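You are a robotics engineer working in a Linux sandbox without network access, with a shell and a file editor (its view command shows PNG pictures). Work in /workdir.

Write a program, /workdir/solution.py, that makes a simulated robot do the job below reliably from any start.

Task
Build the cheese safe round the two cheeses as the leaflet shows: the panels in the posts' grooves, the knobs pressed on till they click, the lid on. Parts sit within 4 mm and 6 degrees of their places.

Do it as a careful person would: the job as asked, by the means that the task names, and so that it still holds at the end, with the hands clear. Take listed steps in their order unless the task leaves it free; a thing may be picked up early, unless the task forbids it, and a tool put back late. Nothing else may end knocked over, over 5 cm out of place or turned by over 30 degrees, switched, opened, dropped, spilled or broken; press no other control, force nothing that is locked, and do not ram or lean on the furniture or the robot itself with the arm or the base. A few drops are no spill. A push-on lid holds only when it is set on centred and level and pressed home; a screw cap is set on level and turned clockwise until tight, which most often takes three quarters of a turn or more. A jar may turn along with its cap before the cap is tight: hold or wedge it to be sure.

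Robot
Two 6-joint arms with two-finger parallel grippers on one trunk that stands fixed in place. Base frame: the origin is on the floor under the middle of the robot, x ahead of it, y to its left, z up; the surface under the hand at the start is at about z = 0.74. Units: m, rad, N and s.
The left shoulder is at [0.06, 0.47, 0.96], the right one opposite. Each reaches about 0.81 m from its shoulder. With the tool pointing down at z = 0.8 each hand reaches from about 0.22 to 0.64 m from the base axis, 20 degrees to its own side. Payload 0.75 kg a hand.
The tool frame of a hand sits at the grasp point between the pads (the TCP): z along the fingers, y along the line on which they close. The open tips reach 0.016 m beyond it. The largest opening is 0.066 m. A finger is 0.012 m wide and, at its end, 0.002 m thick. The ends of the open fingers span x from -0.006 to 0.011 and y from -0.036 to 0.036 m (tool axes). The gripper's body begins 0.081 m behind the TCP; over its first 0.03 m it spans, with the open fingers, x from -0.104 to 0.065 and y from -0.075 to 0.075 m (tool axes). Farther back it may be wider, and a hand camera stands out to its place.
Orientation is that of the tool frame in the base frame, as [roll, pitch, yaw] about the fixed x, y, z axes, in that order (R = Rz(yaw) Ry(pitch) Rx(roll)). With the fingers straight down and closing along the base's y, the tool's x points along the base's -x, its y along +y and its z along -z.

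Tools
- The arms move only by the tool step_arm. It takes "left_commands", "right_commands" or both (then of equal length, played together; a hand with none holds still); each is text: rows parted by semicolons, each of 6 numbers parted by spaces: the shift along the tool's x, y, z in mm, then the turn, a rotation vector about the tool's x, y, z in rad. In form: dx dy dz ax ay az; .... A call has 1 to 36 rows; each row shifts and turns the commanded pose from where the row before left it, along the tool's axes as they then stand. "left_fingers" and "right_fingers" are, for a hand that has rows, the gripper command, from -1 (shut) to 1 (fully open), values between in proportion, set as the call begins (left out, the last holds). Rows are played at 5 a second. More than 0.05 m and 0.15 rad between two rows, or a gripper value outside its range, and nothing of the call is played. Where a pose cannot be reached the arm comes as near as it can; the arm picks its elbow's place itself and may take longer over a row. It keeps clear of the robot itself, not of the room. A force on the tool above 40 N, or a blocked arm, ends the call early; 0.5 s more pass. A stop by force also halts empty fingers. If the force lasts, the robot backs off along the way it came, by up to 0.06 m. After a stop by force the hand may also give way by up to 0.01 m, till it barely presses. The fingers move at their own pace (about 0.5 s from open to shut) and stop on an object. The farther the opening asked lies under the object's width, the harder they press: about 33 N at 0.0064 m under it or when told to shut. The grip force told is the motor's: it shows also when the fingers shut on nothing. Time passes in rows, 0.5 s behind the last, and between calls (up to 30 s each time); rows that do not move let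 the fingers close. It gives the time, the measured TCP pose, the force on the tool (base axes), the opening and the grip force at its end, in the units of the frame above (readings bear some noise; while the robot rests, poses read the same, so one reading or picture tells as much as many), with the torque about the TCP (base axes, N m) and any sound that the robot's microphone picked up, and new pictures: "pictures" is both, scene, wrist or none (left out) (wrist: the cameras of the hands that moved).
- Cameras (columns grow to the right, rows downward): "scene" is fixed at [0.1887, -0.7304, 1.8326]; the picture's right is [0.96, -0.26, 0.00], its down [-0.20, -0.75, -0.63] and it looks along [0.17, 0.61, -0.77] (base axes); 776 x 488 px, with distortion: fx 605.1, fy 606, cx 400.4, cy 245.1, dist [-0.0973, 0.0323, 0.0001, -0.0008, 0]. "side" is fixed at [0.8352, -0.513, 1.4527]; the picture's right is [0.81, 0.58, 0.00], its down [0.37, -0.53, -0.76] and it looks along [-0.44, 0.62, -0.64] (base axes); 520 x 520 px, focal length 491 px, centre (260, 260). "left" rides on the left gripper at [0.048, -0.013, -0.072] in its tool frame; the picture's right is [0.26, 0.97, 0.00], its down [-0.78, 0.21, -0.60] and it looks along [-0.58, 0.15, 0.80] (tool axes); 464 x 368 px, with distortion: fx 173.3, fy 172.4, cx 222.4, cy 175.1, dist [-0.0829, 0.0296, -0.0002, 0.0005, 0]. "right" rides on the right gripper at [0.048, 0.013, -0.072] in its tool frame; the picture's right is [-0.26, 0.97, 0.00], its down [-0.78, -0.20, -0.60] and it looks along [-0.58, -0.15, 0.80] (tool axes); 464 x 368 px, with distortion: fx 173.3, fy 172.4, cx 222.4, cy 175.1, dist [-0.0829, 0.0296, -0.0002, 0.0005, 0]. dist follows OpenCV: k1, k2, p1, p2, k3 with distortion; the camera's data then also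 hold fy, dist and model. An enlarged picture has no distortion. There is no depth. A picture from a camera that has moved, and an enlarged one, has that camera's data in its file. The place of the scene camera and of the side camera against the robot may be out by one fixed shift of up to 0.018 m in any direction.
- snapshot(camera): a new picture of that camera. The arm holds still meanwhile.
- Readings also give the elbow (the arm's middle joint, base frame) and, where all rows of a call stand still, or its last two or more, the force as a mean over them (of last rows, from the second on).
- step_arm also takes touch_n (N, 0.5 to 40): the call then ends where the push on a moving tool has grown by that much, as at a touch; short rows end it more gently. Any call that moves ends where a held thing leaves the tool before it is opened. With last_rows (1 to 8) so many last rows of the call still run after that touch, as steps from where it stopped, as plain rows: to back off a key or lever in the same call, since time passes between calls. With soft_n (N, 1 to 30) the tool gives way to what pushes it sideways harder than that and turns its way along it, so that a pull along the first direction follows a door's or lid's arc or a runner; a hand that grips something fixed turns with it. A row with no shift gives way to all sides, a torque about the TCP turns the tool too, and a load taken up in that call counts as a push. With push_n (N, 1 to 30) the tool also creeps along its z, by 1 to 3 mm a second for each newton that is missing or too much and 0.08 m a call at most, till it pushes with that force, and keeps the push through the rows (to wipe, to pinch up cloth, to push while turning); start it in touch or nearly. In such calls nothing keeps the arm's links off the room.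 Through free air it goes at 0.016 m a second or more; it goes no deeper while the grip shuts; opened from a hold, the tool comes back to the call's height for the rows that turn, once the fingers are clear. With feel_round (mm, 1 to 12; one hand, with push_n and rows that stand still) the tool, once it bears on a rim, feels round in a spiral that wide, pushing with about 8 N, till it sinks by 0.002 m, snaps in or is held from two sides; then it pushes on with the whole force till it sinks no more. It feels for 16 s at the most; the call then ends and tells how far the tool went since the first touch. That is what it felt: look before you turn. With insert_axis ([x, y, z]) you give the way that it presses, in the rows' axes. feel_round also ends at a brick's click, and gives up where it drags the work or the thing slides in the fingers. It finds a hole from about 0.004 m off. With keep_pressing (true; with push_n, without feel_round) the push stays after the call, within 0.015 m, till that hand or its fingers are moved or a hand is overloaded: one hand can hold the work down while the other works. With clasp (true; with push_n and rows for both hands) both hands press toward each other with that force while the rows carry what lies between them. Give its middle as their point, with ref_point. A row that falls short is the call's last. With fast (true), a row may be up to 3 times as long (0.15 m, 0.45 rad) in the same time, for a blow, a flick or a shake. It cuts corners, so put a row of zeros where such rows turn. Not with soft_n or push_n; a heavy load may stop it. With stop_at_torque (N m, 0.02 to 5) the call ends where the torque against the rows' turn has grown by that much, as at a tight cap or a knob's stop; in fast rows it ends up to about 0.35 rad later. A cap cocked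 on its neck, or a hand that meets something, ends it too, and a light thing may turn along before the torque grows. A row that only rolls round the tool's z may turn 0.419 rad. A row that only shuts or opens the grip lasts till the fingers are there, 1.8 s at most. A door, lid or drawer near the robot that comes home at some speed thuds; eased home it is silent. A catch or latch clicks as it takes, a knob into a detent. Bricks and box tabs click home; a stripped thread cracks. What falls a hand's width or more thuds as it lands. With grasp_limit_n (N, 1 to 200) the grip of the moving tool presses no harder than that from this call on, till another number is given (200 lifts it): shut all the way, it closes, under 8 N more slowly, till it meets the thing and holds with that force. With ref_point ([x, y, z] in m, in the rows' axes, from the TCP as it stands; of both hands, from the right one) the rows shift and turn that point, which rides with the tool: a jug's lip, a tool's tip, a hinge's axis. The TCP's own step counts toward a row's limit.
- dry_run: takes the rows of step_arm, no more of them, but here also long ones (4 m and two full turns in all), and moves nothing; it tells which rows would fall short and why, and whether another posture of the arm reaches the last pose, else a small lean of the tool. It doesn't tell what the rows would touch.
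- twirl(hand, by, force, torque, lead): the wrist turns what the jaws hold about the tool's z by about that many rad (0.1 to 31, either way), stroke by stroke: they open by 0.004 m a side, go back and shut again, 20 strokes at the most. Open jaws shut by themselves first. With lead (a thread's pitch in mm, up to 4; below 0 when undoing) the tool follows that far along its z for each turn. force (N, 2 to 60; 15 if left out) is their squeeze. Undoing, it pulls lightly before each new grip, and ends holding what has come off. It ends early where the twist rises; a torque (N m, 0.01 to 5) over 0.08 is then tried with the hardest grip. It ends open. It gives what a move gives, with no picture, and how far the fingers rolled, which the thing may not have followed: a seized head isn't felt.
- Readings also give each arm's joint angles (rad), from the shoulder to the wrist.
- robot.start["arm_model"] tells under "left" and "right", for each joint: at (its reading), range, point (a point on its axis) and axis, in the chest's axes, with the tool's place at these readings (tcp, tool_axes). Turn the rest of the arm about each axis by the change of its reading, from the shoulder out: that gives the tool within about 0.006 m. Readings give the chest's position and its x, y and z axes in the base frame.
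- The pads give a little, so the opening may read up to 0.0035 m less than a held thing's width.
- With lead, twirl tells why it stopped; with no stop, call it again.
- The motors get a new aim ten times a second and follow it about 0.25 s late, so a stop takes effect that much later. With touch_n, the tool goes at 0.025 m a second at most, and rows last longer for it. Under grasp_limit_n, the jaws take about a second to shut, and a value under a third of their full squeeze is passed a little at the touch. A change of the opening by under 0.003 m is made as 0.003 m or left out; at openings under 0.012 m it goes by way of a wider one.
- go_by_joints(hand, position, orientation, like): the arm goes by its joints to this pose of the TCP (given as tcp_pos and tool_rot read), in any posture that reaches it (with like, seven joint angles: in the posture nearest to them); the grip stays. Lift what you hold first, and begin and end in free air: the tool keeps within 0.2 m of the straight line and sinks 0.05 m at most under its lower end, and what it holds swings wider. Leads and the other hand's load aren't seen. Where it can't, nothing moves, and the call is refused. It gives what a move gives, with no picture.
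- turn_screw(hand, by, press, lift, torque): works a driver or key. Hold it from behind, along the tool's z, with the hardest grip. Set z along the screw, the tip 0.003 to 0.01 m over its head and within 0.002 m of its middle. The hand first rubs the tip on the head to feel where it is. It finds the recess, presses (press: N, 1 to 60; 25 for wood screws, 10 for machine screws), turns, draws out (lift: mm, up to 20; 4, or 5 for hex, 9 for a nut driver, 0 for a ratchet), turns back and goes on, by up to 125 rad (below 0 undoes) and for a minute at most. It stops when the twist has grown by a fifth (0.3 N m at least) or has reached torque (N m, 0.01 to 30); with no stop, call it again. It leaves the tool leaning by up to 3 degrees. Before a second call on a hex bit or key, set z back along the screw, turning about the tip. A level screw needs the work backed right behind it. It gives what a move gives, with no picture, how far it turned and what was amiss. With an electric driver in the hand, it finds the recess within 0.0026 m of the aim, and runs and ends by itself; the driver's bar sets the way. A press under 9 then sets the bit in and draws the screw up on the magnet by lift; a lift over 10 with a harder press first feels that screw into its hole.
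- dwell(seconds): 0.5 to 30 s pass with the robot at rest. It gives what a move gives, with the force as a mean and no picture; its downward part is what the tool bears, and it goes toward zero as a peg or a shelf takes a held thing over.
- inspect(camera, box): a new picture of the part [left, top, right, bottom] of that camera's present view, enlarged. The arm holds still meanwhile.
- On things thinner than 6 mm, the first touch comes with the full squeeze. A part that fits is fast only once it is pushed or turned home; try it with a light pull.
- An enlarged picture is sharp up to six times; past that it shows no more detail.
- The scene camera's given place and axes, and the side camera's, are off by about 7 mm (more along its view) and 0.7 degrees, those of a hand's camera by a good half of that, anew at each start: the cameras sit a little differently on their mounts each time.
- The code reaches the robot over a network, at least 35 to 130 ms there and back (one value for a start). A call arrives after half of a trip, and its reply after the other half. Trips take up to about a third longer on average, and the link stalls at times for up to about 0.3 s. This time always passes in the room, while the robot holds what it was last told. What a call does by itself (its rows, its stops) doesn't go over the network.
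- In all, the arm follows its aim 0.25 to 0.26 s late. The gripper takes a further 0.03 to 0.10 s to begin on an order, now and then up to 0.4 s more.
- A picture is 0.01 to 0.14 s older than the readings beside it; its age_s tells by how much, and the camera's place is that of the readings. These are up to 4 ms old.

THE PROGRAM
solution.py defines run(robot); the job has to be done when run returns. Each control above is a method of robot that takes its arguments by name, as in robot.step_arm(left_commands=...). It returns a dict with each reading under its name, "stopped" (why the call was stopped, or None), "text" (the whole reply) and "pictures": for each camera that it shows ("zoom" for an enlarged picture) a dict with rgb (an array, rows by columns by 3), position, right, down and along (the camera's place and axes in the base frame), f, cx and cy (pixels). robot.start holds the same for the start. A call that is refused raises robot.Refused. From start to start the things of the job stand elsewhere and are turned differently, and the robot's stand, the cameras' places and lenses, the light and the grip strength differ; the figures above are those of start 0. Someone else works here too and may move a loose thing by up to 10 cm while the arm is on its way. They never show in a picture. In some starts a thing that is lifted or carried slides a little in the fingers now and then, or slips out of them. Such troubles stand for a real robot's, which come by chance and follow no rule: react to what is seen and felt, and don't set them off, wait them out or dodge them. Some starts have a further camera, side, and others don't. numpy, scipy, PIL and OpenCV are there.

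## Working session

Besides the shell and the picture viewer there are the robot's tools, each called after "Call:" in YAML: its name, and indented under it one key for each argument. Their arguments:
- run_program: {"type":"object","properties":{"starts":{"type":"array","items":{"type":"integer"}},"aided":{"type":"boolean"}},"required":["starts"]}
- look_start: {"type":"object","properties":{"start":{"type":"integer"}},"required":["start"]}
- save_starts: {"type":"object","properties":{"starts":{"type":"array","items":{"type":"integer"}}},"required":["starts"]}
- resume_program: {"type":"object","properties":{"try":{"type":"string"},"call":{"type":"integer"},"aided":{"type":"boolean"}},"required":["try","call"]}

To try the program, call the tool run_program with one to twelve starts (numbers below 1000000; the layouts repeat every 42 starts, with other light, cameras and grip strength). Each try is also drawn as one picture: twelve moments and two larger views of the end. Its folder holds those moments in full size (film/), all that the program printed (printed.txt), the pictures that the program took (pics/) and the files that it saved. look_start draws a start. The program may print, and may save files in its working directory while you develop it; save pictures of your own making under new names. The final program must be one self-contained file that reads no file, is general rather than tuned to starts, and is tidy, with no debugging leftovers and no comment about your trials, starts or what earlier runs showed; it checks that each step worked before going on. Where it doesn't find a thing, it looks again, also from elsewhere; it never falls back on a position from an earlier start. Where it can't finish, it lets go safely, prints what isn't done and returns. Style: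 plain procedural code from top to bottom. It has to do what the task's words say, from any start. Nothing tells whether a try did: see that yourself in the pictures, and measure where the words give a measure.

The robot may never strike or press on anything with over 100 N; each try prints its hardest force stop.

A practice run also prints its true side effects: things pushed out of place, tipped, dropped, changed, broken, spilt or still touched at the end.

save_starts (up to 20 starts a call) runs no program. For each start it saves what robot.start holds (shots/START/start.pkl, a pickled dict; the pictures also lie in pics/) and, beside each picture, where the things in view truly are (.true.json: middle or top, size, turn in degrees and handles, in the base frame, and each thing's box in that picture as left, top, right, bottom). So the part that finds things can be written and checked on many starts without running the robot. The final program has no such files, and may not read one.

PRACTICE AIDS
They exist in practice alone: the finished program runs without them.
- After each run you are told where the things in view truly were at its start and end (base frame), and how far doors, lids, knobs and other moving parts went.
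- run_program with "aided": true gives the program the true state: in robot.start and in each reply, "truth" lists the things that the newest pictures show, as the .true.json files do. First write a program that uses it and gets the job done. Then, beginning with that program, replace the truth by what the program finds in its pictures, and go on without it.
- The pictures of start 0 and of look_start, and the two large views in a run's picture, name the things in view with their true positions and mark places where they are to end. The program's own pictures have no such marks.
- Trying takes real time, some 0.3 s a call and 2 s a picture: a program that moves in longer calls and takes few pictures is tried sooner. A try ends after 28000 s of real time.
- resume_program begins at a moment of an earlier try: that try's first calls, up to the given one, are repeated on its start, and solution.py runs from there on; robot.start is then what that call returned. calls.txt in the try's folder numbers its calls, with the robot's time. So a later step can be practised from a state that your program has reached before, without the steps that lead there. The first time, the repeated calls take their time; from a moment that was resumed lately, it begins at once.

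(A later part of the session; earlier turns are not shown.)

```bash
cd /workdir; ls dev dev/src runs; wc -l dev/src/*
```

```text
dev:
__pycache__
build.py
cal.pkl
ld.py
lib0.py
m1.png
m2.png
mkstates.py
mont.py
parts0.py
showlog.py
sol.py
src
states
t1.py
t10.py
t11.py
t12.py
t13.py
t14.py
t15.py
t16.py
t17.py
t2.py
t3.py
t4.py
t5.py
t6.py
t7.py
t8.py
t9.py
tail.py
vis0.py
vox_left.npy
vox_right.npy
x_cal.py
x_surv.py

dev/src:
00_head.py
10_geometry.py
20_shapes.py
30_arm.py
40_vision.py
45_search.py
50_motion.py
60_calibrate.py
65_things.py
70_plan.py

runs:
003_start1
004_start7
005_start2
006_start14
006_start2
006_start5
007_start4
008_start2
008_start5
009_start0
009_start13
009_start6
010_start1
010_start3
010_start5
010_start8
   28 dev/src/00_head.py
   69 dev/src/10_geometry.py
  187 dev/src/20_shapes.py
  116 dev/src/30_arm.py
  190 dev/src/40_vision.py
   85 dev/src/45_search.py
  179 dev/src/50_motion.py
  136 dev/src/60_calibrate.py
  125 dev/src/65_things.py
  221 dev/src/70_plan.py
 1336 total
```

```bash
cd /workdir/dev/src; cat 00_head.py 10_geometry.py 20_shapes.py 30_arm.py
```

```text
"""Builds the cheese safe as its leaflet shows.

The arms are first calibrated against the base, as the hand cameras see it.  The parts are found by colour and
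measured by fitting edge models to the pictures.  The base is slid to where the arms reach all of it.  Then each
part is picked, measured in the hand, set in and checked: saucers, cheeses, posts, panels, frame, knobs and lid.
"""
import itertools

import cv2
import numpy as np
from scipy.optimize import least_squares
from scipy.spatial import ConvexHull
from scipy.spatial.transform import Rotation

TABLE = 0.74
MM = 0.001
HANDS = ('left', 'right')
OTHER = {'left': 'right', 'right': 'left'}

LINK = {}      # the robot and its last reply
ARM = {}       # per hand: joints, calibration, friction, what it holds
CAMERA = {}    # per camera: lens, place, colour of the table
THINGS = []    # everything that is known on the table
ROOM = {}      # fixed obstacles


class Trouble(Exception):
    """A step did not work as planned."""
# ---------------------------------------------------------------- geometry

def rx(a):
    c, s = np.cos(a), np.sin(a)
    return np.array([[1, 0, 0], [0, c, -s], [0, s, c]])


def ry(a):
    c, s = np.cos(a), np.sin(a)
    return np.array([[c, 0, s], [0, 1, 0], [-s, 0, c]])


def rz(a):
    c, s = np.cos(a), np.sin(a)
    return np.array([[c, -s, 0], [s, c, 0], [0, 0, 1]])


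def pose(R=None, p=(0, 0, 0)):
    T = np.eye(4)
    if R is not None:
        T[:3, :3] = R
    T[:3, 3] = p
    return T


def shift(x=0.0, y=0.0, z=0.0):
    return pose(None, (x, y, z))


def inv(T):
    return pose(T[:3, :3].T, -T[:3, :3].T @ T[:3, 3])


def apply(T, X):
    return X @ T[:3, :3].T + T[:3, 3]


def twist(x):
    """The pose with shift x[:3] and rotation vector x[3:]."""
    return pose(cv2.Rodrigues(np.array(x[3:], float))[0], x[:3])


def untwist(T):
    return np.r_[T[:3, 3], Rotation.from_matrix(T[:3, :3]).as_rotvec()]


def between(A, B, share):
    return A @ twist(untwist(inv(A) @ B) * share)


def yaw_of(T):
    return np.arctan2(T[1, 0] - T[0, 1], T[0, 0] + T[1, 1])


def lean_of(T):
    return np.arccos(np.clip(T[2, 2], -1, 1))


def norm(v):
    return np.linalg.norm(v, axis=-1)


def unit(v):
    return v / np.maximum(norm(v), 1e-12)[..., None]


def downward(point, yaw=0.0, tilt=0.0):
    """Tool pose with the fingers down, closing level; tilt leans them towards the heading yaw."""
    return pose(rz(yaw) @ ry(np.pi - tilt), point)
# ---------------------------------------------------------------- shapes (drawn in mm)
# A shape has edges (two ends and two face normals) to fit to pictures, convex solids that hide and
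# collide, and points on its skin that are tested against the solids of other shapes.

WOOD, YELLOW, RED, GREEN, DARK, BARE = range(6)
FACES = 28


def square(half, z, at=(0, 0), half_y=None):
    half_y = half if half_y is None else half_y
    return np.array([[at[0] + i * half, at[1] + j * half_y, z] for i, j in ((1, -1), (1, 1), (-1, 1), (-1, -1))], float)


def circle(radius, z, at=(0, 0), n=36):
    a = np.arange(n) * 2 * np.pi / n
    return np.c_[at[0] + radius * np.cos(a), at[1] + radius * np.sin(a), np.full(n, z)]


def block(low, high):
    return np.array(list(itertools.product(*zip(low, high))), float)


def loft(loops, first=-1, last=1):
    """Edges of the skin through the loops; first and last tell whether the end faces look up or down."""
    L = np.array(loops, float)
    N, n = np.roll(L, -1, 1), L.shape[1]
    F = unit(np.cross(N[1:] - L[:-1], L[1:] - N[:-1]))
    C = np.concatenate([np.tile((0, 0, first), (1, n, 1)), F, np.tile((0, 0, last), (1, n, 1))])
    around = np.stack([L, N, C[:-1], C[1:]], 2).reshape(-1, 4, 3)
    along = np.stack([L[:-1], L[1:], F, np.roll(F, 1, 1)], 2).reshape(-1, 4, 3)
    return np.concatenate([around, along])


def lathe(profile, at=(0, 0), first=-1):
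    return loft([circle(r, z, at) for r, z in profile], first)


def drums(profile):
    return [np.r_[circle(*a, n=12), circle(*b, n=12)] for a, b in zip(profile, profile[1:])]


def fourfold(items):
    return [np.array(item, float) @ rz(k * np.pi / 2).T for k in range(4) for item in items]


def make_shape(hulls, skins=(), gap=8):
    """hulls: the corners of each solid; skins: (colour, edges) pairs; gap: spacing of the skin points."""
    planes, balls, points = [], [], []
    for corners in hulls:
        hull = ConvexHull(corners)
        faces = np.unique(np.round(hull.equations, 5) + 0.0, axis=0)
        planes.append(np.r_[faces, np.tile((0, 0, 0, -1e4), (FACES - len(faces), 1))])
        middle = (corners.min(0) + corners.max(0)) / 2
        balls.append(np.r_[middle, norm(corners - middle).max()])
        for a, b, c in corners[hull.simplices]:
            n = int(min(max(norm(a - b), norm(b - c), norm(c - a)) / gap, 24)) + 1
            points += [(i * a + j * b + (n - i - j) * c) / n for i in range(n + 1) for j in range(n + 1 - i)]
    points = np.array(points)
    points = points[np.argsort(-norm(points - points.mean(0)), kind='stable')]
    points = points[np.unique(np.round(points / gap), axis=0, return_index=True)[1]]
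    edges = np.concatenate([e for _, e in skins] + [np.zeros((0, 4, 3))])
    return dict(planes=np.array(planes) * (1, 1, 1, MM), balls=np.array(balls) * MM, points=points * MM,
                corners=np.concatenate(hulls) * MM, edges=edges * np.array([MM, MM, 1, 1])[:, None],
                tint=np.array([tint for tint, e in skins for _ in e], int))


def base_shape():
    wall = lambda z: np.concatenate(fourfold([[(76.5, -69.5, z), (76.5, 69.5, z), (69.5, 69.5, z)]]))
    wood = [loft([square(100, 0), square(100, 28)]), loft([wall(28), wall(10)], 1)]
    wood += fourfold([loft([square(9.4, 28, (85, 85)), square(7.4, 26, (85, 85))], 1)[:4]])
    rings = [lathe([(36.6, 10), (36.6, 13.6), (33, 13.6), (33, 10)], (a, a), 1) for a in (29.5, -29.5)]
    hulls = [block((-100, -100, 0), (100, 100, 10))]
    hulls += fourfold([block((76.5, -70, 0), (100, 70, 28)), block((69.5, 69.5, 0), (100, 100, 28))])
    return make_shape(hulls, [(WOOD, e) for e in wood] + [(GREEN, e) for e in rings], 14)


def frame_shape():
    wood = [loft([square(100, 0), square(100, 12)]), loft([square(70, 12), square(70, 0)], 1, -1)]
    wood += fourfold([loft([square(6.8, 12, (85, 85)), square(4.8, 10, (85, 85))], 1)[:4]])
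    return make_shape(fourfold([block((70, -100, 0), (100, 100, 12))]), [(WOOD, e) for e in wood], 14)


def post_shape():
    """Its origin is at the shoulder; the grooves face +x and +y."""
    section = lambda g, z: np.array([(x, y, z) for x, y in (
        (13, -13), (13, -g), (6, -g), (6, g), (13, g), (13, 13),
        (g, 13), (g, 6), (-g, 6), (-g, 13), (-13, 13), (-13, -13))], float)
    peg = [(4, 116), (4, 136), (1, 139)]
    wood = [loft([section(3.6, 0), section(3.6, 112), section(5.5, 116)]),
            loft([square(7, -17), square(7, 0)]), lathe(peg, first=1)]
    hulls = [block((-13, -13, 0), (6, 6, 116)), block((-7, -7, -17), (7, 7, 0)), drums(peg)[0]]
    hulls += [np.array([(i * x, j * y, z) for g, z in ((3.6, 0), (3.6, 112), (5.5, 116))
                        for x in (g, 13) for y in (g, 13)]) for i, j in ((1, 1), (1, -1), (-1, 1))]
    return make_shape(hulls, [(WOOD, e) for e in wood])


def panel_shape():
    """It stands on its lower edge, along x."""
    outline = lambda t: np.array([(x, z, t) for x, z in (
        (76.5, 0), (78.5, 2), (78.5, 113), (76.5, 115), (-76.5, 115), (-78.5, 113), (-78.5, 2), (-76.5, 0))])
    window = loft([square(60.5, t, (0, 57.5), 39.5) for t in (3, -3)], 1, -1)[:8]
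    upright = rx(np.pi / 2).T
    green = np.concatenate([loft([outline(-3), outline(3)]), window]) @ upright
    return make_shape([np.r_[outline(-3), outline(3)] @ upright], [(GREEN, green)], 12)


def lid_shape():
    handle = [(10, 14.5), (10, 24), (12.2, 31.8), (9.7, 36), (2, 37)]
    green = [loft([square(68.5, 0), square(68.5, 8)]), loft([square(73.6, 8), square(73.6, 14.5)])]
    hulls = [block((-68.5, -68.5, 0), (68.5, 68.5, 8)), block((-73.6, -73.6, 8), (73.6, 73.6, 14.5))]
    return make_shape(hulls + drums(handle[:4]), [(GREEN, e) for e in green] + [(WOOD, lathe(handle, first=1))], 12)


def saucer_shape():
    profile = [(30.2, 0), (30.2, 3), (35.4, 19.7), (33.5, 21), (31.6, 19.7), (27.7, 4)]
    wall = [(30.2, 0), (35.4, 19.7), (31.6, 19.7), (26.7, 0)]
    hulls = [np.array([(r * np.cos(a), r * np.sin(a), z) for r, z in wall for a in (k * np.pi / 8, (k + 1) * np.pi / 8)])
             for k in range(16)]
    return make_shape(hulls + drums([(30, 0), (30, 4)]), [(RED, lathe(profile))])


def round_shape(tint, profile):
    return make_shape(drums(profile), [(tint, lathe(profile))], 6)


def rack_shape(half_x, half_y):
    edges = loft([square(half_x, 0, half_y=half_y), square(half_x, 22, half_y=half_y)])
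    return make_shape([block((-half_x, -half_y, 0), (half_x, half_y, 22))], [(DARK, edges)], 20)


SHAPE = dict(
    base=base_shape(), frame=frame_shape(), post=post_shape(), panel=panel_shape(), lid=lid_shape(),
    saucer=saucer_shape(), post_rack=rack_shape(110, 25), panel_rack=rack_shape(92, 83),
    cheese=round_shape(YELLOW, [(22, 0), (24.9, 5), (24.9, 35), (22.4, 42), (19, 44)]),
    knob=round_shape(RED, [(8.2, 0), (11, 15.3), (10.2, 20), (6, 22)]))

# The arm's own shapes: a finger is drawn for the +y side with its pad at y = 0.
FINGER = make_shape([
    np.r_[block((-3, 0, 16), (8, 2.5, 16)), block((-6, 0, 0), (11, 10, 0)), block((-26, 4, -50), (28, 29, -50))],
    np.r_[block((-26, 4, -50), (28, 29, -50)), block((-26, 4, -100), (28, 43, -70))]], gap=5)
PALM = make_shape([block((-40, -62, -110), (32, 62, -70)), block((-45, -35, -225), (32, 35, -110)),
                   block((-113, -24, -143), (-45, 24, -94)), block((32, -27, -95), (64, 27, -66))], gap=16)
FOREARM = make_shape([block((-30, -35, -20), (30, 35, 320))], gap=30)
UPPER_ARM = make_shape([block((-30, -45, -30), (80, 45, 320))], gap=30)


def solids(items):
    """The solids of (shape, pose) pairs in the base frame: their face planes and their enclosing balls."""
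    planes, balls = [np.zeros((0, FACES, 4))], [np.zeros((0, 4))]
    for shape, T in items:
        normal = shape['planes'][..., :3] @ T[:3, :3].T
        planes.append(np.dstack([normal, shape['planes'][..., 3] - normal @ T[:3, 3]]))
        balls.append(np.c_[apply(T, shape['balls'][:, :3]), shape['balls'][:, 3]])
    return np.concatenate(planes), np.concatenate(balls)


def distances(points, scene, limit=0.03):
    """Each point's distance (at most limit) from the solids; below zero inside one."""
    planes, balls = scene
    near = norm(np.clip(balls[:, :3], points.min(0), points.max(0)) - balls[:, :3]) < balls[:, 3] + limit
    planes, balls = planes[near], balls[near]
    apart = (points ** 2).sum(1)[:, None] - 2 * points @ balls[:, :3].T + (balls[:, :3] ** 2).sum(1)
    out = np.full(len(points), limit)
    for faces, close in zip(planes, (apart < (balls[:, 3] + limit) ** 2).T):
        out[close] = np.minimum(out[close], (faces[:, :3] @ points[close].T + faces[:, 3:]).max(0))
    return out


def clearance(points, scene, limit=0.03):
    return distances(points, scene, limit).min()


def hidden(points, eye, scene):
    """Which points the solids hide from the eye."""
    planes, balls = scene
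    outside = (planes @ np.r_[eye, 1]).max(1) > 0
    planes, balls = planes[outside], balls[outside]
    ray, to_ball = unit(points - eye), balls[:, :3] - eye
    along = ray @ to_ball.T
    i, k = np.nonzero(((to_ball ** 2).sum(1) - along ** 2 < balls[:, 3] ** 2)
                      & (along - balls[:, 3] < norm(points - eye)[:, None]))
    at_point = (planes[k] @ np.c_[points[i], np.ones(len(i))][..., None])[..., 0] + 0.4 * MM
    at_eye = (planes @ np.r_[eye, 1])[k] + 0.4 * MM
    cut = at_point / np.where(at_point == at_eye, 1e-9, at_point - at_eye)
    enter = np.where(at_point > 0, np.where(at_eye > 0, 2, cut), 0).max(1, initial=0)
    leave = np.where((at_point <= 0) & (at_eye > 0), cut, 1).min(1, initial=1)
    return np.bincount(i[enter < leave], minlength=len(points)) > 0
# ---------------------------------------------------------------- arm model
# Joint vectors are in terms of the readings.  An arm's calibration turns them into true poses: it holds
# joint offsets (6), the camera's shift on the hand (6), the shoulder's shift (6) and each joint's sag (6).

TURN = {'left': -1.0, 'right': 1.0}
SHOULDER = {'left': np.array([0.06, 0.47, 0.96]), 'right': np.array([0.06, -0.47, 0.96])}
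ELBOW_OUT, LINK_LENGTH, HAND_LENGTH = 0.05955, 0.3, 0.1998
JOINT_LOW = np.array([-1.7, -1.2, 0.42, -2.3, 0.25, -2.9])
JOINT_HIGH = np.array([2.2, 1.12, 2.7, 2.3, 2.05, 2.9])
CALIBRATION_SPREAD = np.r_[0.02, 0.01, 0.01, [0.05] * 3, 0.003, 0.003, 0.007, [0.005] * 3,
                           0.008, 0.008, 0.003, [0.004] * 3, 1e-5, 0.0005, 0.001, [0.003] * 3]
OPENING = 0.066


def links(hand, q):
    """Poses of upper arm, forearm and tool of the ideal arm."""
    s = TURN[hand]
    upper = pose(rz(s * q[0]) @ ry(q[1]), SHOULDER[hand])
    fore = upper @ pose(ry(q[2]), (ELBOW_OUT, 0, LINK_LENGTH))
    R = rz(s * q[3]) @ ry(q[4]) @ rz(s * q[5])
    return upper, fore, fore @ pose(R, R[:, 2] * HAND_LENGTH + (0, 0, LINK_LENGTH))


def joint_axes(hand, q):
    """A point on each joint's axis, the axes, and the tool pose of the ideal arm."""
    s = TURN[hand]
    upper, fore, tool = links(hand, q)
    wrist = tool[:3, 3] - HAND_LENGTH * tool[:3, 2]
    points = np.array([upper[:3, 3], upper[:3, 3], fore[:3, 3], wrist, wrist, wrist])
    pitch = fore[:3, :3] @ rz(s * q[3])[:, 1]
    return points, np.array([(0, 0, s), upper[:3, 1], upper[:3, 1], s * fore[:3, 2], pitch, s * tool[:3, 2]]), tool


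def weight_torque(hand, q):
    points, axes, tool = joint_axes(hand, q)
    upper = points[1] + 0.7 * (points[2] - points[1])
    fore = (points[2] + points[3]) / 2
    palm = points[3] + 0.09 * tool[:3, 2] - 0.01 * tool[:3, 0]
    arm = 0.9 * (palm - points)
    arm[:3] += 0.8 * (fore - points[:3])
    arm[:2] += 0.8 * (upper - points[:2])
    return 9.81 * (axes[:, 1] * arm[:, 0] - axes[:, 0] * arm[:, 1])


def ideal_joints(hand, T):
    """Joints of the ideal arm (elbow up, wrist bent down) for a tool pose, or None out of reach."""
    s = TURN[hand]
    w = T[:3, 3] - HAND_LENGTH * T[:3, 2] - SHOULDER[hand]
    a, b, crook = np.hypot(ELBOW_OUT, LINK_LENGTH), LINK_LENGTH, np.arctan2(ELBOW_OUT, LINK_LENGTH)
    c = (w @ w - a * a - b * b) / (2 * a * b)
    if abs(c) > 1:
        return None
    heading, bend = np.arctan2(w[1], w[0]), np.arccos(c)
    rise = np.arctan2(np.hypot(w[0], w[1]), w[2]) - np.arctan2(b * np.sin(bend), a + b * c)
    M = (rz(heading) @ ry(rise + bend)).T @ T[:3, :3]
    return np.array([s * heading, rise - crook, bend + crook, s * np.arctan2(M[1, 2], M[0, 2]),
                     np.arccos(np.clip(M[2, 2], -1, 1)), s * np.arctan2(M[2, 1], -M[2, 0])])


def root_of(hand, cal):
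    return pose(None, SHOULDER[hand]) @ twist(cal[12:18]) @ pose(None, -SHOULDER[hand])


def tool_at(hand, q=None, cal=None):
    """The true tool pose at these joint readings (the present ones if left out)."""
    q = ARM[hand]['q'] if q is None else q
    cal = ARM[hand]['cal'] if cal is None else cal
    return root_of(hand, cal) @ links(hand, q + cal[:6] + cal[18:] * weight_torque(hand, q))[2]


def eye_of(hand, cal=None):
    """The hand camera's pose in the tool frame."""
    return CAMERA[hand]['mount'] @ twist((ARM[hand]['cal'] if cal is None else cal)[6:12])


def joints_for(hand, T, slack=0.0):
    """The joint readings that put the tool truly at T, or None beyond the joints' working range."""
    cal = ARM[hand]['cal']
    q = ideal_joints(hand, inv(root_of(hand, cal)) @ T)
    if q is None:
        return None
    q = q - cal[:6]
    q = q - cal[18:] * weight_torque(hand, q)
    return q if np.all(q > JOINT_LOW - slack) and np.all(q < JOINT_HIGH + slack) else None


def finger_shapes(T, width):
    mirror = pose(np.diag([1.0, -1.0, 1.0]))
    return [(FINGER, T @ shift(y=width / 2)), (FINGER, T @ mirror @ shift(y=width / 2))]


def arm_shapes(hand):
    arm, T = ARM[hand], tool_at(hand)
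    upper, fore, _ = links(hand, arm['q'])
    return finger_shapes(T, arm['width']) + [(PALM, T), (FOREARM, fore), (UPPER_ARM, upper)]


def read_tool(reply, hand):
    return pose(Rotation.from_euler('xyz', reply[hand + '_tool_rot']).as_matrix(), reply[hand + '_tcp_pos'])


def take_readings(reply):
    """Notes a reply.  The coarse joint readings are refined with the tool pose; held things move along."""
    LINK['reply'] = reply
    for hand in HANDS:
        q = np.delete(np.array(reply[hand + '_joint angles'], float), 2)
        points, axes, tool = joint_axes(hand, q)
        seen = read_tool(reply, hand)
        miss = np.r_[seen[:3, 3] - tool[:3, 3], untwist(seen @ inv(tool))[3:]]
        noise = np.repeat([0.15 * MM, 0.001], 3)
        J = np.c_[np.cross(axes, tool[:3, 3] - points), axes].T / noise[:, None]
        q += np.linalg.solve(J.T @ J + np.eye(6) / 0.0006 ** 2, J.T @ (miss / noise))
        ARM[hand].update(q=q, width=reply[hand + '_gripper_width'])
        if ARM[hand]['held']:
            ARM[hand]['held']['pose'] = tool_at(hand) @ ARM[hand]['grip']
    return reply
```

```bash
cd /workdir/dev/src; cat 40_vision.py 45_search.py
```

```text
# ---------------------------------------------------------------- pictures

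def lens_of(picture):
    return dict(f=np.array([picture['f'], picture.get('fy', picture['f'])]), dist=picture.get('dist'),
                centre=np.array([picture['cx'], picture['cy']]), size=np.array(picture['rgb'].shape[1::-1]))


def place_of(picture):
    axes = np.array([picture['right'], picture['down'], picture['along']]).T
    return pose(Rotation.from_matrix(axes).as_matrix(), picture['position'])


def pixels(lens, points):
    """Pixels of points given in the camera's frame; far outside the picture for those out of sight."""
    xy = points[:, :2] / np.maximum(points[:, 2:], 1e-4)
    if lens['dist'] is not None:
        k1, k2, p1, p2, _ = lens['dist']
        x, y = np.clip(xy, -3, 3).T
        r2 = x * x + y * y
        g = 1 + k1 * r2 + k2 * r2 * r2
        xy = np.c_[x * g + 2 * p1 * x * y + p2 * (r2 + 2 * x * x), y * g + p1 * (r2 + 2 * y * y) + 2 * p2 * x * y]
    return np.where(points[:, 2:] > 0.005, np.clip(xy * lens['f'] + lens['centre'], -1e4, 1e4), -1e4)


def inside(lens, uv, border=3):
    return np.all((uv > border) & (uv < lens['size'] - 1 - border), 1)


def camera_pose(name, q=None):
    return tool_at(name, q) @ eye_of(name) if name in HANDS else CAMERA[name]['pose']


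def take_picture(name, points=None, border=8):
    """A picture from a camera: its whole view, or enlarged round the points (None if they are out of sight)."""
    if points is None:
        picture = LINK['robot'].snapshot(camera=name)['pictures'][name]
    else:
        lens = CAMERA[name]['lens']
        uv = pixels(lens, apply(inv(camera_pose(name)), points))
        uv = uv[inside(lens, uv, -20)]
        if len(uv) < 3:
            return None
        low, high = uv.min(0) - border, uv.max(0) + border
        half = np.maximum((high - low) / 2, lens['size'] / 12)
        low, high = np.maximum((low + high) / 2 - half, 0), np.minimum((low + high) / 2 + half, lens['size'])
        picture = LINK['robot'].inspect(camera=name, box=[int(v) for v in (*low, *high)])['pictures']['zoom']
    return dict(name=name, rgb=picture['rgb'], lens=lens_of(picture), pose=camera_pose(name), blurred={},
                q=ARM[name]['q'] if name in HANDS else None, robot=arm_shapes('left') + arm_shapes('right'))


def note_table_colour(picture):
    """The table's colour in a camera's whole view is its white for all later pictures."""
    spots = np.array([(x, y, TABLE) for x in np.arange(0.3, 0.68, 0.01) for y in np.arange(-0.4, 0.7, 0.01)])
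    uv = pixels(picture['lens'], apply(inv(picture['pose']), spots))
    u, v = uv[inside(picture['lens'], uv)].astype(int).T
    rgb = picture['rgb'][v, u] + 2.0
    pale = (rgb.min(1) > 0.6 * rgb.max(1)) & (rgb.max(1) > 70)
    CAMERA[picture['name']]['white'] = np.median(rgb[pale], 0) if pale.sum() > 50 else np.array([160.0, 150, 135])


def colours(picture):
    """How much each pixel looks like wood, yellow, red, green, dark and the bare table."""
    if 'colours' not in picture:
        rgb = (cv2.GaussianBlur(picture['rgb'].astype(np.float32), (0, 0), 0.7) + 2) / CAMERA[picture['name']]['white']
        r, g, b = np.moveaxis(rgb, 2, 0)
        hue = np.degrees(np.arctan2(0.866 * (g - b), r - (g + b) / 2))
        hue = np.where(hue < -90, hue + 360, hue)
        value = rgb.max(2)
        strength = 1 - rgb.min(2) / value
        band = lambda *edges: np.interp(hue, edges, (0, 1, 1, 0))
        vivid = np.interp(strength, (0.25, 0.42), (0, 1)) * np.interp(value, (0.08, 0.16), (0, 1))
        green = np.interp(strength, (0.14, 0.28), (0, 1)) * np.interp(value, (0.05, 0.1), (0, 1)) * band(80, 110, 185, 205)
        pale = (1 - vivid) * (1 - green)
        lit = np.interp(value, (0.36, 0.56), (0, 1))
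        picture['colours'] = np.dstack([vivid * band(12, 21, 45, 54), vivid * band(33, 42, 65, 75),
                                        vivid * band(-25, -12, 17, 25), green, pale * (1 - lit), pale * lit]).astype(np.float32)
    return picture['colours']


def blurred(picture, level):
    """The picture with shadows evened out and colour stressed, blurred for a search at this level."""
    if level not in picture['blurred']:
        root = np.sqrt(cv2.GaussianBlur(picture['rgb'].astype(np.float32), (0, 0), 0.7 * 2 ** level) + 4)
        picture['blurred'][level] = 2 * root - root.mean(2, keepdims=True)
    return picture['blurred'][level]


# ---------------------------------------------------------------- fitting edge models

def shapes_of(things):
    return [(SHAPE[thing['kind']], thing['pose']) for thing in things]


def edge_samples(items, picture, others, most=700):
    """Points on the edges of (shape, pose) pairs that the picture should show.

    Gives the points, their pixels, the edge normals in the picture (pointing into the shape) and their colours.
    """
    lens, view, eye = picture['lens'], inv(picture['pose']), picture['pose'][:3, 3]
    E = np.concatenate([np.concatenate([apply(T, s['edges'][:, :2]), s['edges'][:, 2:] @ T[:3, :3].T], 1) for s, T in items])
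    tint = np.concatenate([shape['tint'] for shape, _ in items])
    facing = (E[:, 2:] * unit(eye - E[:, :2].mean(1))[:, None]).sum(2)
    crease = ((E[:, 2] * E[:, 3]).sum(1) < 0.85) & (facing.min(1) > 0)
    shown = (facing.prod(1) < 0) | crease
    E, tint = E[shown], tint[shown]
    length = norm(unit(E[:, 0] - eye) - unit(E[:, 1] - eye)) * lens['f'][0]
    total = np.r_[0, np.cumsum(length)]
    at = np.arange(1.5, total[-1], max(3.0, total[-1] / (4 * most)))
    k = np.searchsorted(total, at) - 1
    X = E[k, 0] + (E[k, 1] - E[k, 0]) * ((at - total[k]) / length[k])[:, None]
    keep = np.flatnonzero(inside(lens, pixels(lens, apply(view, X))))
    keep = keep[~hidden(X[keep], eye, solids(items + others + picture['robot']))]
    keep = keep[::len(keep) // most + 1]
    X, k = X[keep], k[keep]
    uv = pixels(lens, apply(view, X))
    normal = unit(pixels(lens, apply(view, X + 1e-4 * unit(E[k, 1] - E[k, 0]))) - uv)[:, ::-1] * (1, -1)
    inward = pixels(lens, apply(view, X - 1e-4 * (E[k, 2] + E[k, 3]))) - uv
    return X, uv, normal * np.where((normal * inward).sum(1) < 0, -1, 1)[:, None], tint[k]


def tint_at(picture, uv, tint):
    u, v = np.moveaxis(np.clip(np.round(uv), 0, picture['lens']['size'] - 1).astype(int), -1, 0)
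    return colours(picture)[v, u, tint]


def edge_candidates(picture, uv, normal, tint, sigma):
    """The strongest picture edges along each normal, within 3 sigma: their offsets (pixels) and weights."""
    level = int(max(0, np.ceil(np.log2(sigma / 3))))
    step = 0.5 * 2 ** level
    n = int(3 * sigma / step) + 6
    offsets = np.arange(-n, n + 1) * step
    profile = 0
    for aside in (-3 * step, 0, 3 * step):
        g = (uv[:, None] + normal[:, None] * offsets[:, None] + aside * normal[:, None, ::-1] * (1, -1)).astype(np.float32)
        profile = profile + cv2.remap(blurred(picture, level), g[..., 0], g[..., 1], cv2.INTER_LINEAR,
                                      borderMode=cv2.BORDER_REPLICATE) / 3
    slope = norm(profile[:, 2:] - profile[:, :-2])
    before, here, after = slope[:, :-2], slope[:, 1:-1], slope[:, 2:]
    peaks = np.where((here > before) & (here >= after) & (here > 0.15), here, 0)
    best = np.argsort(-peaks, 1)[:, :5]
    before, peaks, after = (np.take_along_axis(a, best, 1) for a in (before, peaks, after))
    found = offsets[2:-2][best] + (peaks > 0) * 0.5 * step * (before - after) / np.minimum(before - 2 * peaks + after, -1e-6)
    own = tint_at(picture, uv[:, None] + normal[:, None] * (found + 1 + 2 * step)[..., None], tint[:, None])
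    return found, np.minimum(peaks, 1) * (0.25 + 0.75 * own)


def fit_edges(items, pictures, frame, spread, others=(), widths=(4, 2.5, 1.5, 1, 0.6, 0.4, 0.3), gauge=None):
    """Moves the (shape, pose) pairs as one body till their edges lie on those in the pictures.

    spread: how far the body may be off along and about the axes of frame; widths: the search widths in mm.
    Pictures from other cameras than gauge may be off by a shift of their own.  Gives the motion, the share of
    the edge points that were matched (the worst over the level directions), the share that has the right colour,
    and the information on the motion.
    """
    size = 6 + 2 * len(pictures)
    prior = np.diag(1 / np.r_[spread, np.repeat([1e-6 if gauge in (None, p['name']) else 1.5 * MM for p in pictures], 2)] ** 2)
    x, result = np.zeros(size), dict(motion=np.eye(4), match=0.0, colour=0.0, count=0, info=np.zeros((6, 6)))
    for width in widths:
        motion, parts = frame @ twist(x[:6]) @ inv(frame), []
        moved = [(shape, motion @ T) for shape, T in items]
        for i, picture in enumerate(pictures):
            X, uv, normal, tint = edge_samples(moved, picture, list(others))
            if len(X) < 12:
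                continue
            seen = apply(inv(picture['pose']), X)
            scale = picture['lens']['f'][0] / seen[:, 2:]
            uv = uv + x[6 + 2 * i:8 + 2 * i] * scale
            sigma = max(0.8, width * MM * np.median(scale))
            found, weight = edge_candidates(picture, uv, normal, tint, sigma)
            push = (np.c_[normal, -(normal * seen[:, :2]).sum(1) / seen[:, 2]] * scale) @ picture['pose'][:3, :3].T @ frame[:3, :3]
            J = np.zeros((len(X), size))
            J[:, :6] = np.c_[push, np.cross(apply(inv(frame), X) - x[:3], push)]
            J[:, 6 + 2 * i:8 + 2 * i] = normal * scale
            parts.append((J / sigma, found / sigma, weight, tint_at(picture, uv + 2 * normal, tint)))
        if not parts:
            return result
        J, found, weight, own = (np.concatenate(a) for a in zip(*parts))
        step = np.zeros(size)
        for _ in range(6):
            w = weight * np.exp(-0.5 * (found - (J @ step)[:, None]) ** 2)
            w /= w.sum(1, keepdims=True) + 0.08
            info = J.T @ (J * w.sum(1)[:, None]) / 6
            step = np.linalg.solve(info + prior, J.T @ (w * found).sum(1) / 6 - prior @ x)
        x[:3], x[6:] = x[:3] + step[:3], x[6:] + step[6:]
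        x[3:6] = untwist(twist(step[:6]) @ twist(x[:6]))[3:]
        info[6:, 6:] += prior[6:, 6:]
        even = np.linalg.eigvals(np.linalg.solve(J[:, :2].T @ J[:, :2] + np.eye(2), 6 * info[:2, :2])).real.min()
        result = dict(motion=frame @ twist(x[:6]) @ inv(frame), match=even, colour=own.mean(), count=len(own),
                      info=info[:6, :6] - info[:6, 6:] @ np.linalg.solve(info[6:, 6:], info[6:, :6]))
    return result
# ---------------------------------------------------------------- searching by colour

CELL = 2.5 * MM
WHOLE_TABLE = (0.18, -0.62, 0.84, 0.88)
TINT = dict(base=WOOD, frame=WOOD, post=WOOD, panel=GREEN, lid=GREEN, saucer=RED, knob=RED, cheese=YELLOW,
            post_rack=DARK, panel_rack=DARK)


def around(point, reach):
    return point[0] - reach, point[1] - reach, point[0] + reach, point[1] + reach


def free_of_robot(picture):
    """A coarse mask (one cell for 8 pixels each way) of where the arms do not stand in the picture."""
    if 'free' not in picture:
        lens = picture['lens']
        u, v = np.meshgrid(np.arange(4.0, lens['size'][0] + 8, 8), np.arange(4.0, lens['size'][1] + 8, 8))
        xy = (np.c_[u.ravel(), v.ravel()] - lens['centre']) / lens['f']
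        xy = cv2.undistortPoints(xy[:, None], np.eye(3), lens['dist'])[:, 0]
        far = apply(picture['pose'], 2 * np.c_[xy, np.ones(len(xy))])
        picture['free'] = ~hidden(far, picture['pose'][:3, 3], solids(picture['robot'])).reshape(u.shape)
    return picture['free']


def layer(pictures, tint, z, area):
    """For a level grid at height z: from -1 where some view sees past it to 1 where all views show the colour."""
    x, y = np.meshgrid(np.arange(area[0], area[2], CELL), np.arange(area[1], area[3], CELL))
    points = np.c_[x.ravel(), y.ravel(), np.full(x.size, z)]
    yes, no = np.zeros(x.size), np.zeros(x.size)
    for picture in pictures:
        uv = pixels(picture['lens'], apply(inv(picture['pose']), points))
        seen = np.flatnonzero(inside(picture['lens'], uv, 0))
        u, v = np.round(uv[seen]).astype(int).T
        c = colours(picture)[v, u] * free_of_robot(picture)[v // 8, u // 8, None]
        yes[seen] += c[:, tint]
        no[seen] += 3 * c[:, BARE] + 0.6 * (c[:, :BARE].max(1) - c[:, tint])
    return ((yes - no) / (yes + no + 0.5)).reshape(x.shape).astype(np.float32)


def stencil(items, z):
    """A cut through shapes that stand round the origin: positive within them, negative on a rim outside."""
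    planes, balls = solids(items)
    n = int(max(norm(apply(T, shape['corners'])[:, :2]).max() for shape, T in items) / CELL) + 6
    x, y = np.meshgrid(*[np.arange(-n, n + 1) * CELL] * 2)
    points = np.stack([x, y, np.full(x.shape, z), np.ones(x.shape)], 2)
    distance = np.min([(points @ faces.T).max(2) for faces in planes], 0)
    within = distance < 0.5 * MM
    gap = cv2.distanceTransform((~within).astype(np.uint8), cv2.DIST_L2, 3) * CELL
    rim = (gap > 4 * MM) & (gap < 12 * MM)
    return (within / within.sum() - rim / rim.sum()).astype(np.float32)


def search(cuts, pictures, area, yaws, count=1, apart=0.03):
    """Where shapes fit the colours best, as (score up to 1, level pose) pairs.

    cuts: (colour, height, stencil) triples; the pose carries the stencils' origin to the place found.
    """
    pad = max(len(cut) for _, _, cut in cuts) // 2
    wide = np.array(area) + np.array([-1, -1, 1, 1]) * pad * CELL
    layers = [layer(pictures, tint, z, wide) for tint, z, _ in cuts]
    scores = []
    for yaw in yaws:
        total = 0
        for image, (_, _, cut) in zip(layers, cuts):
            turn = cv2.getRotationMatrix2D((len(cut) // 2, len(cut) // 2), -np.degrees(yaw), 1)
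            total = total + cv2.filter2D(image, -1, cv2.warpAffine(cut, turn, cut.shape))
        scores.append(total[pad:-pad, pad:-pad] / (2 * len(cuts)))
    best, which, found = np.max(scores, 0), np.argmax(scores, 0), []
    for _ in range(count):
        j, i = np.unravel_index(best.argmax(), best.shape)
        found.append((float(best[j, i]), pose(rz(yaws[which[j, i]]), (area[0] + i * CELL, area[1] + j * CELL, 0))))
        cv2.circle(best, (int(i), int(j)), int(apart / CELL), -1, -1)
    return found


def cuts_of(things, origin=np.eye(4)):
    """Colour cuts through each kind among the things, with the given level pose as their origin."""
    cuts = []
    for kind in sorted({thing['kind'] for thing in things}):
        items = [(shape, inv(origin) @ T) for shape, T in shapes_of([t for t in things if t['kind'] == kind])]
        heights = apply(items[0][1], items[0][0]['corners'])[:, 2]
        shares = dict(base=[0.2], lid=[0.3], saucer=[0.15], post=[0.45, 0.75], panel=[0.92, 0.97]).get(kind, [0.5])
        for z in heights.min() + np.ptp(heights) * np.array(shares):
            cuts.append((TINT[kind], z, stencil(items, z)))
    return cuts
```

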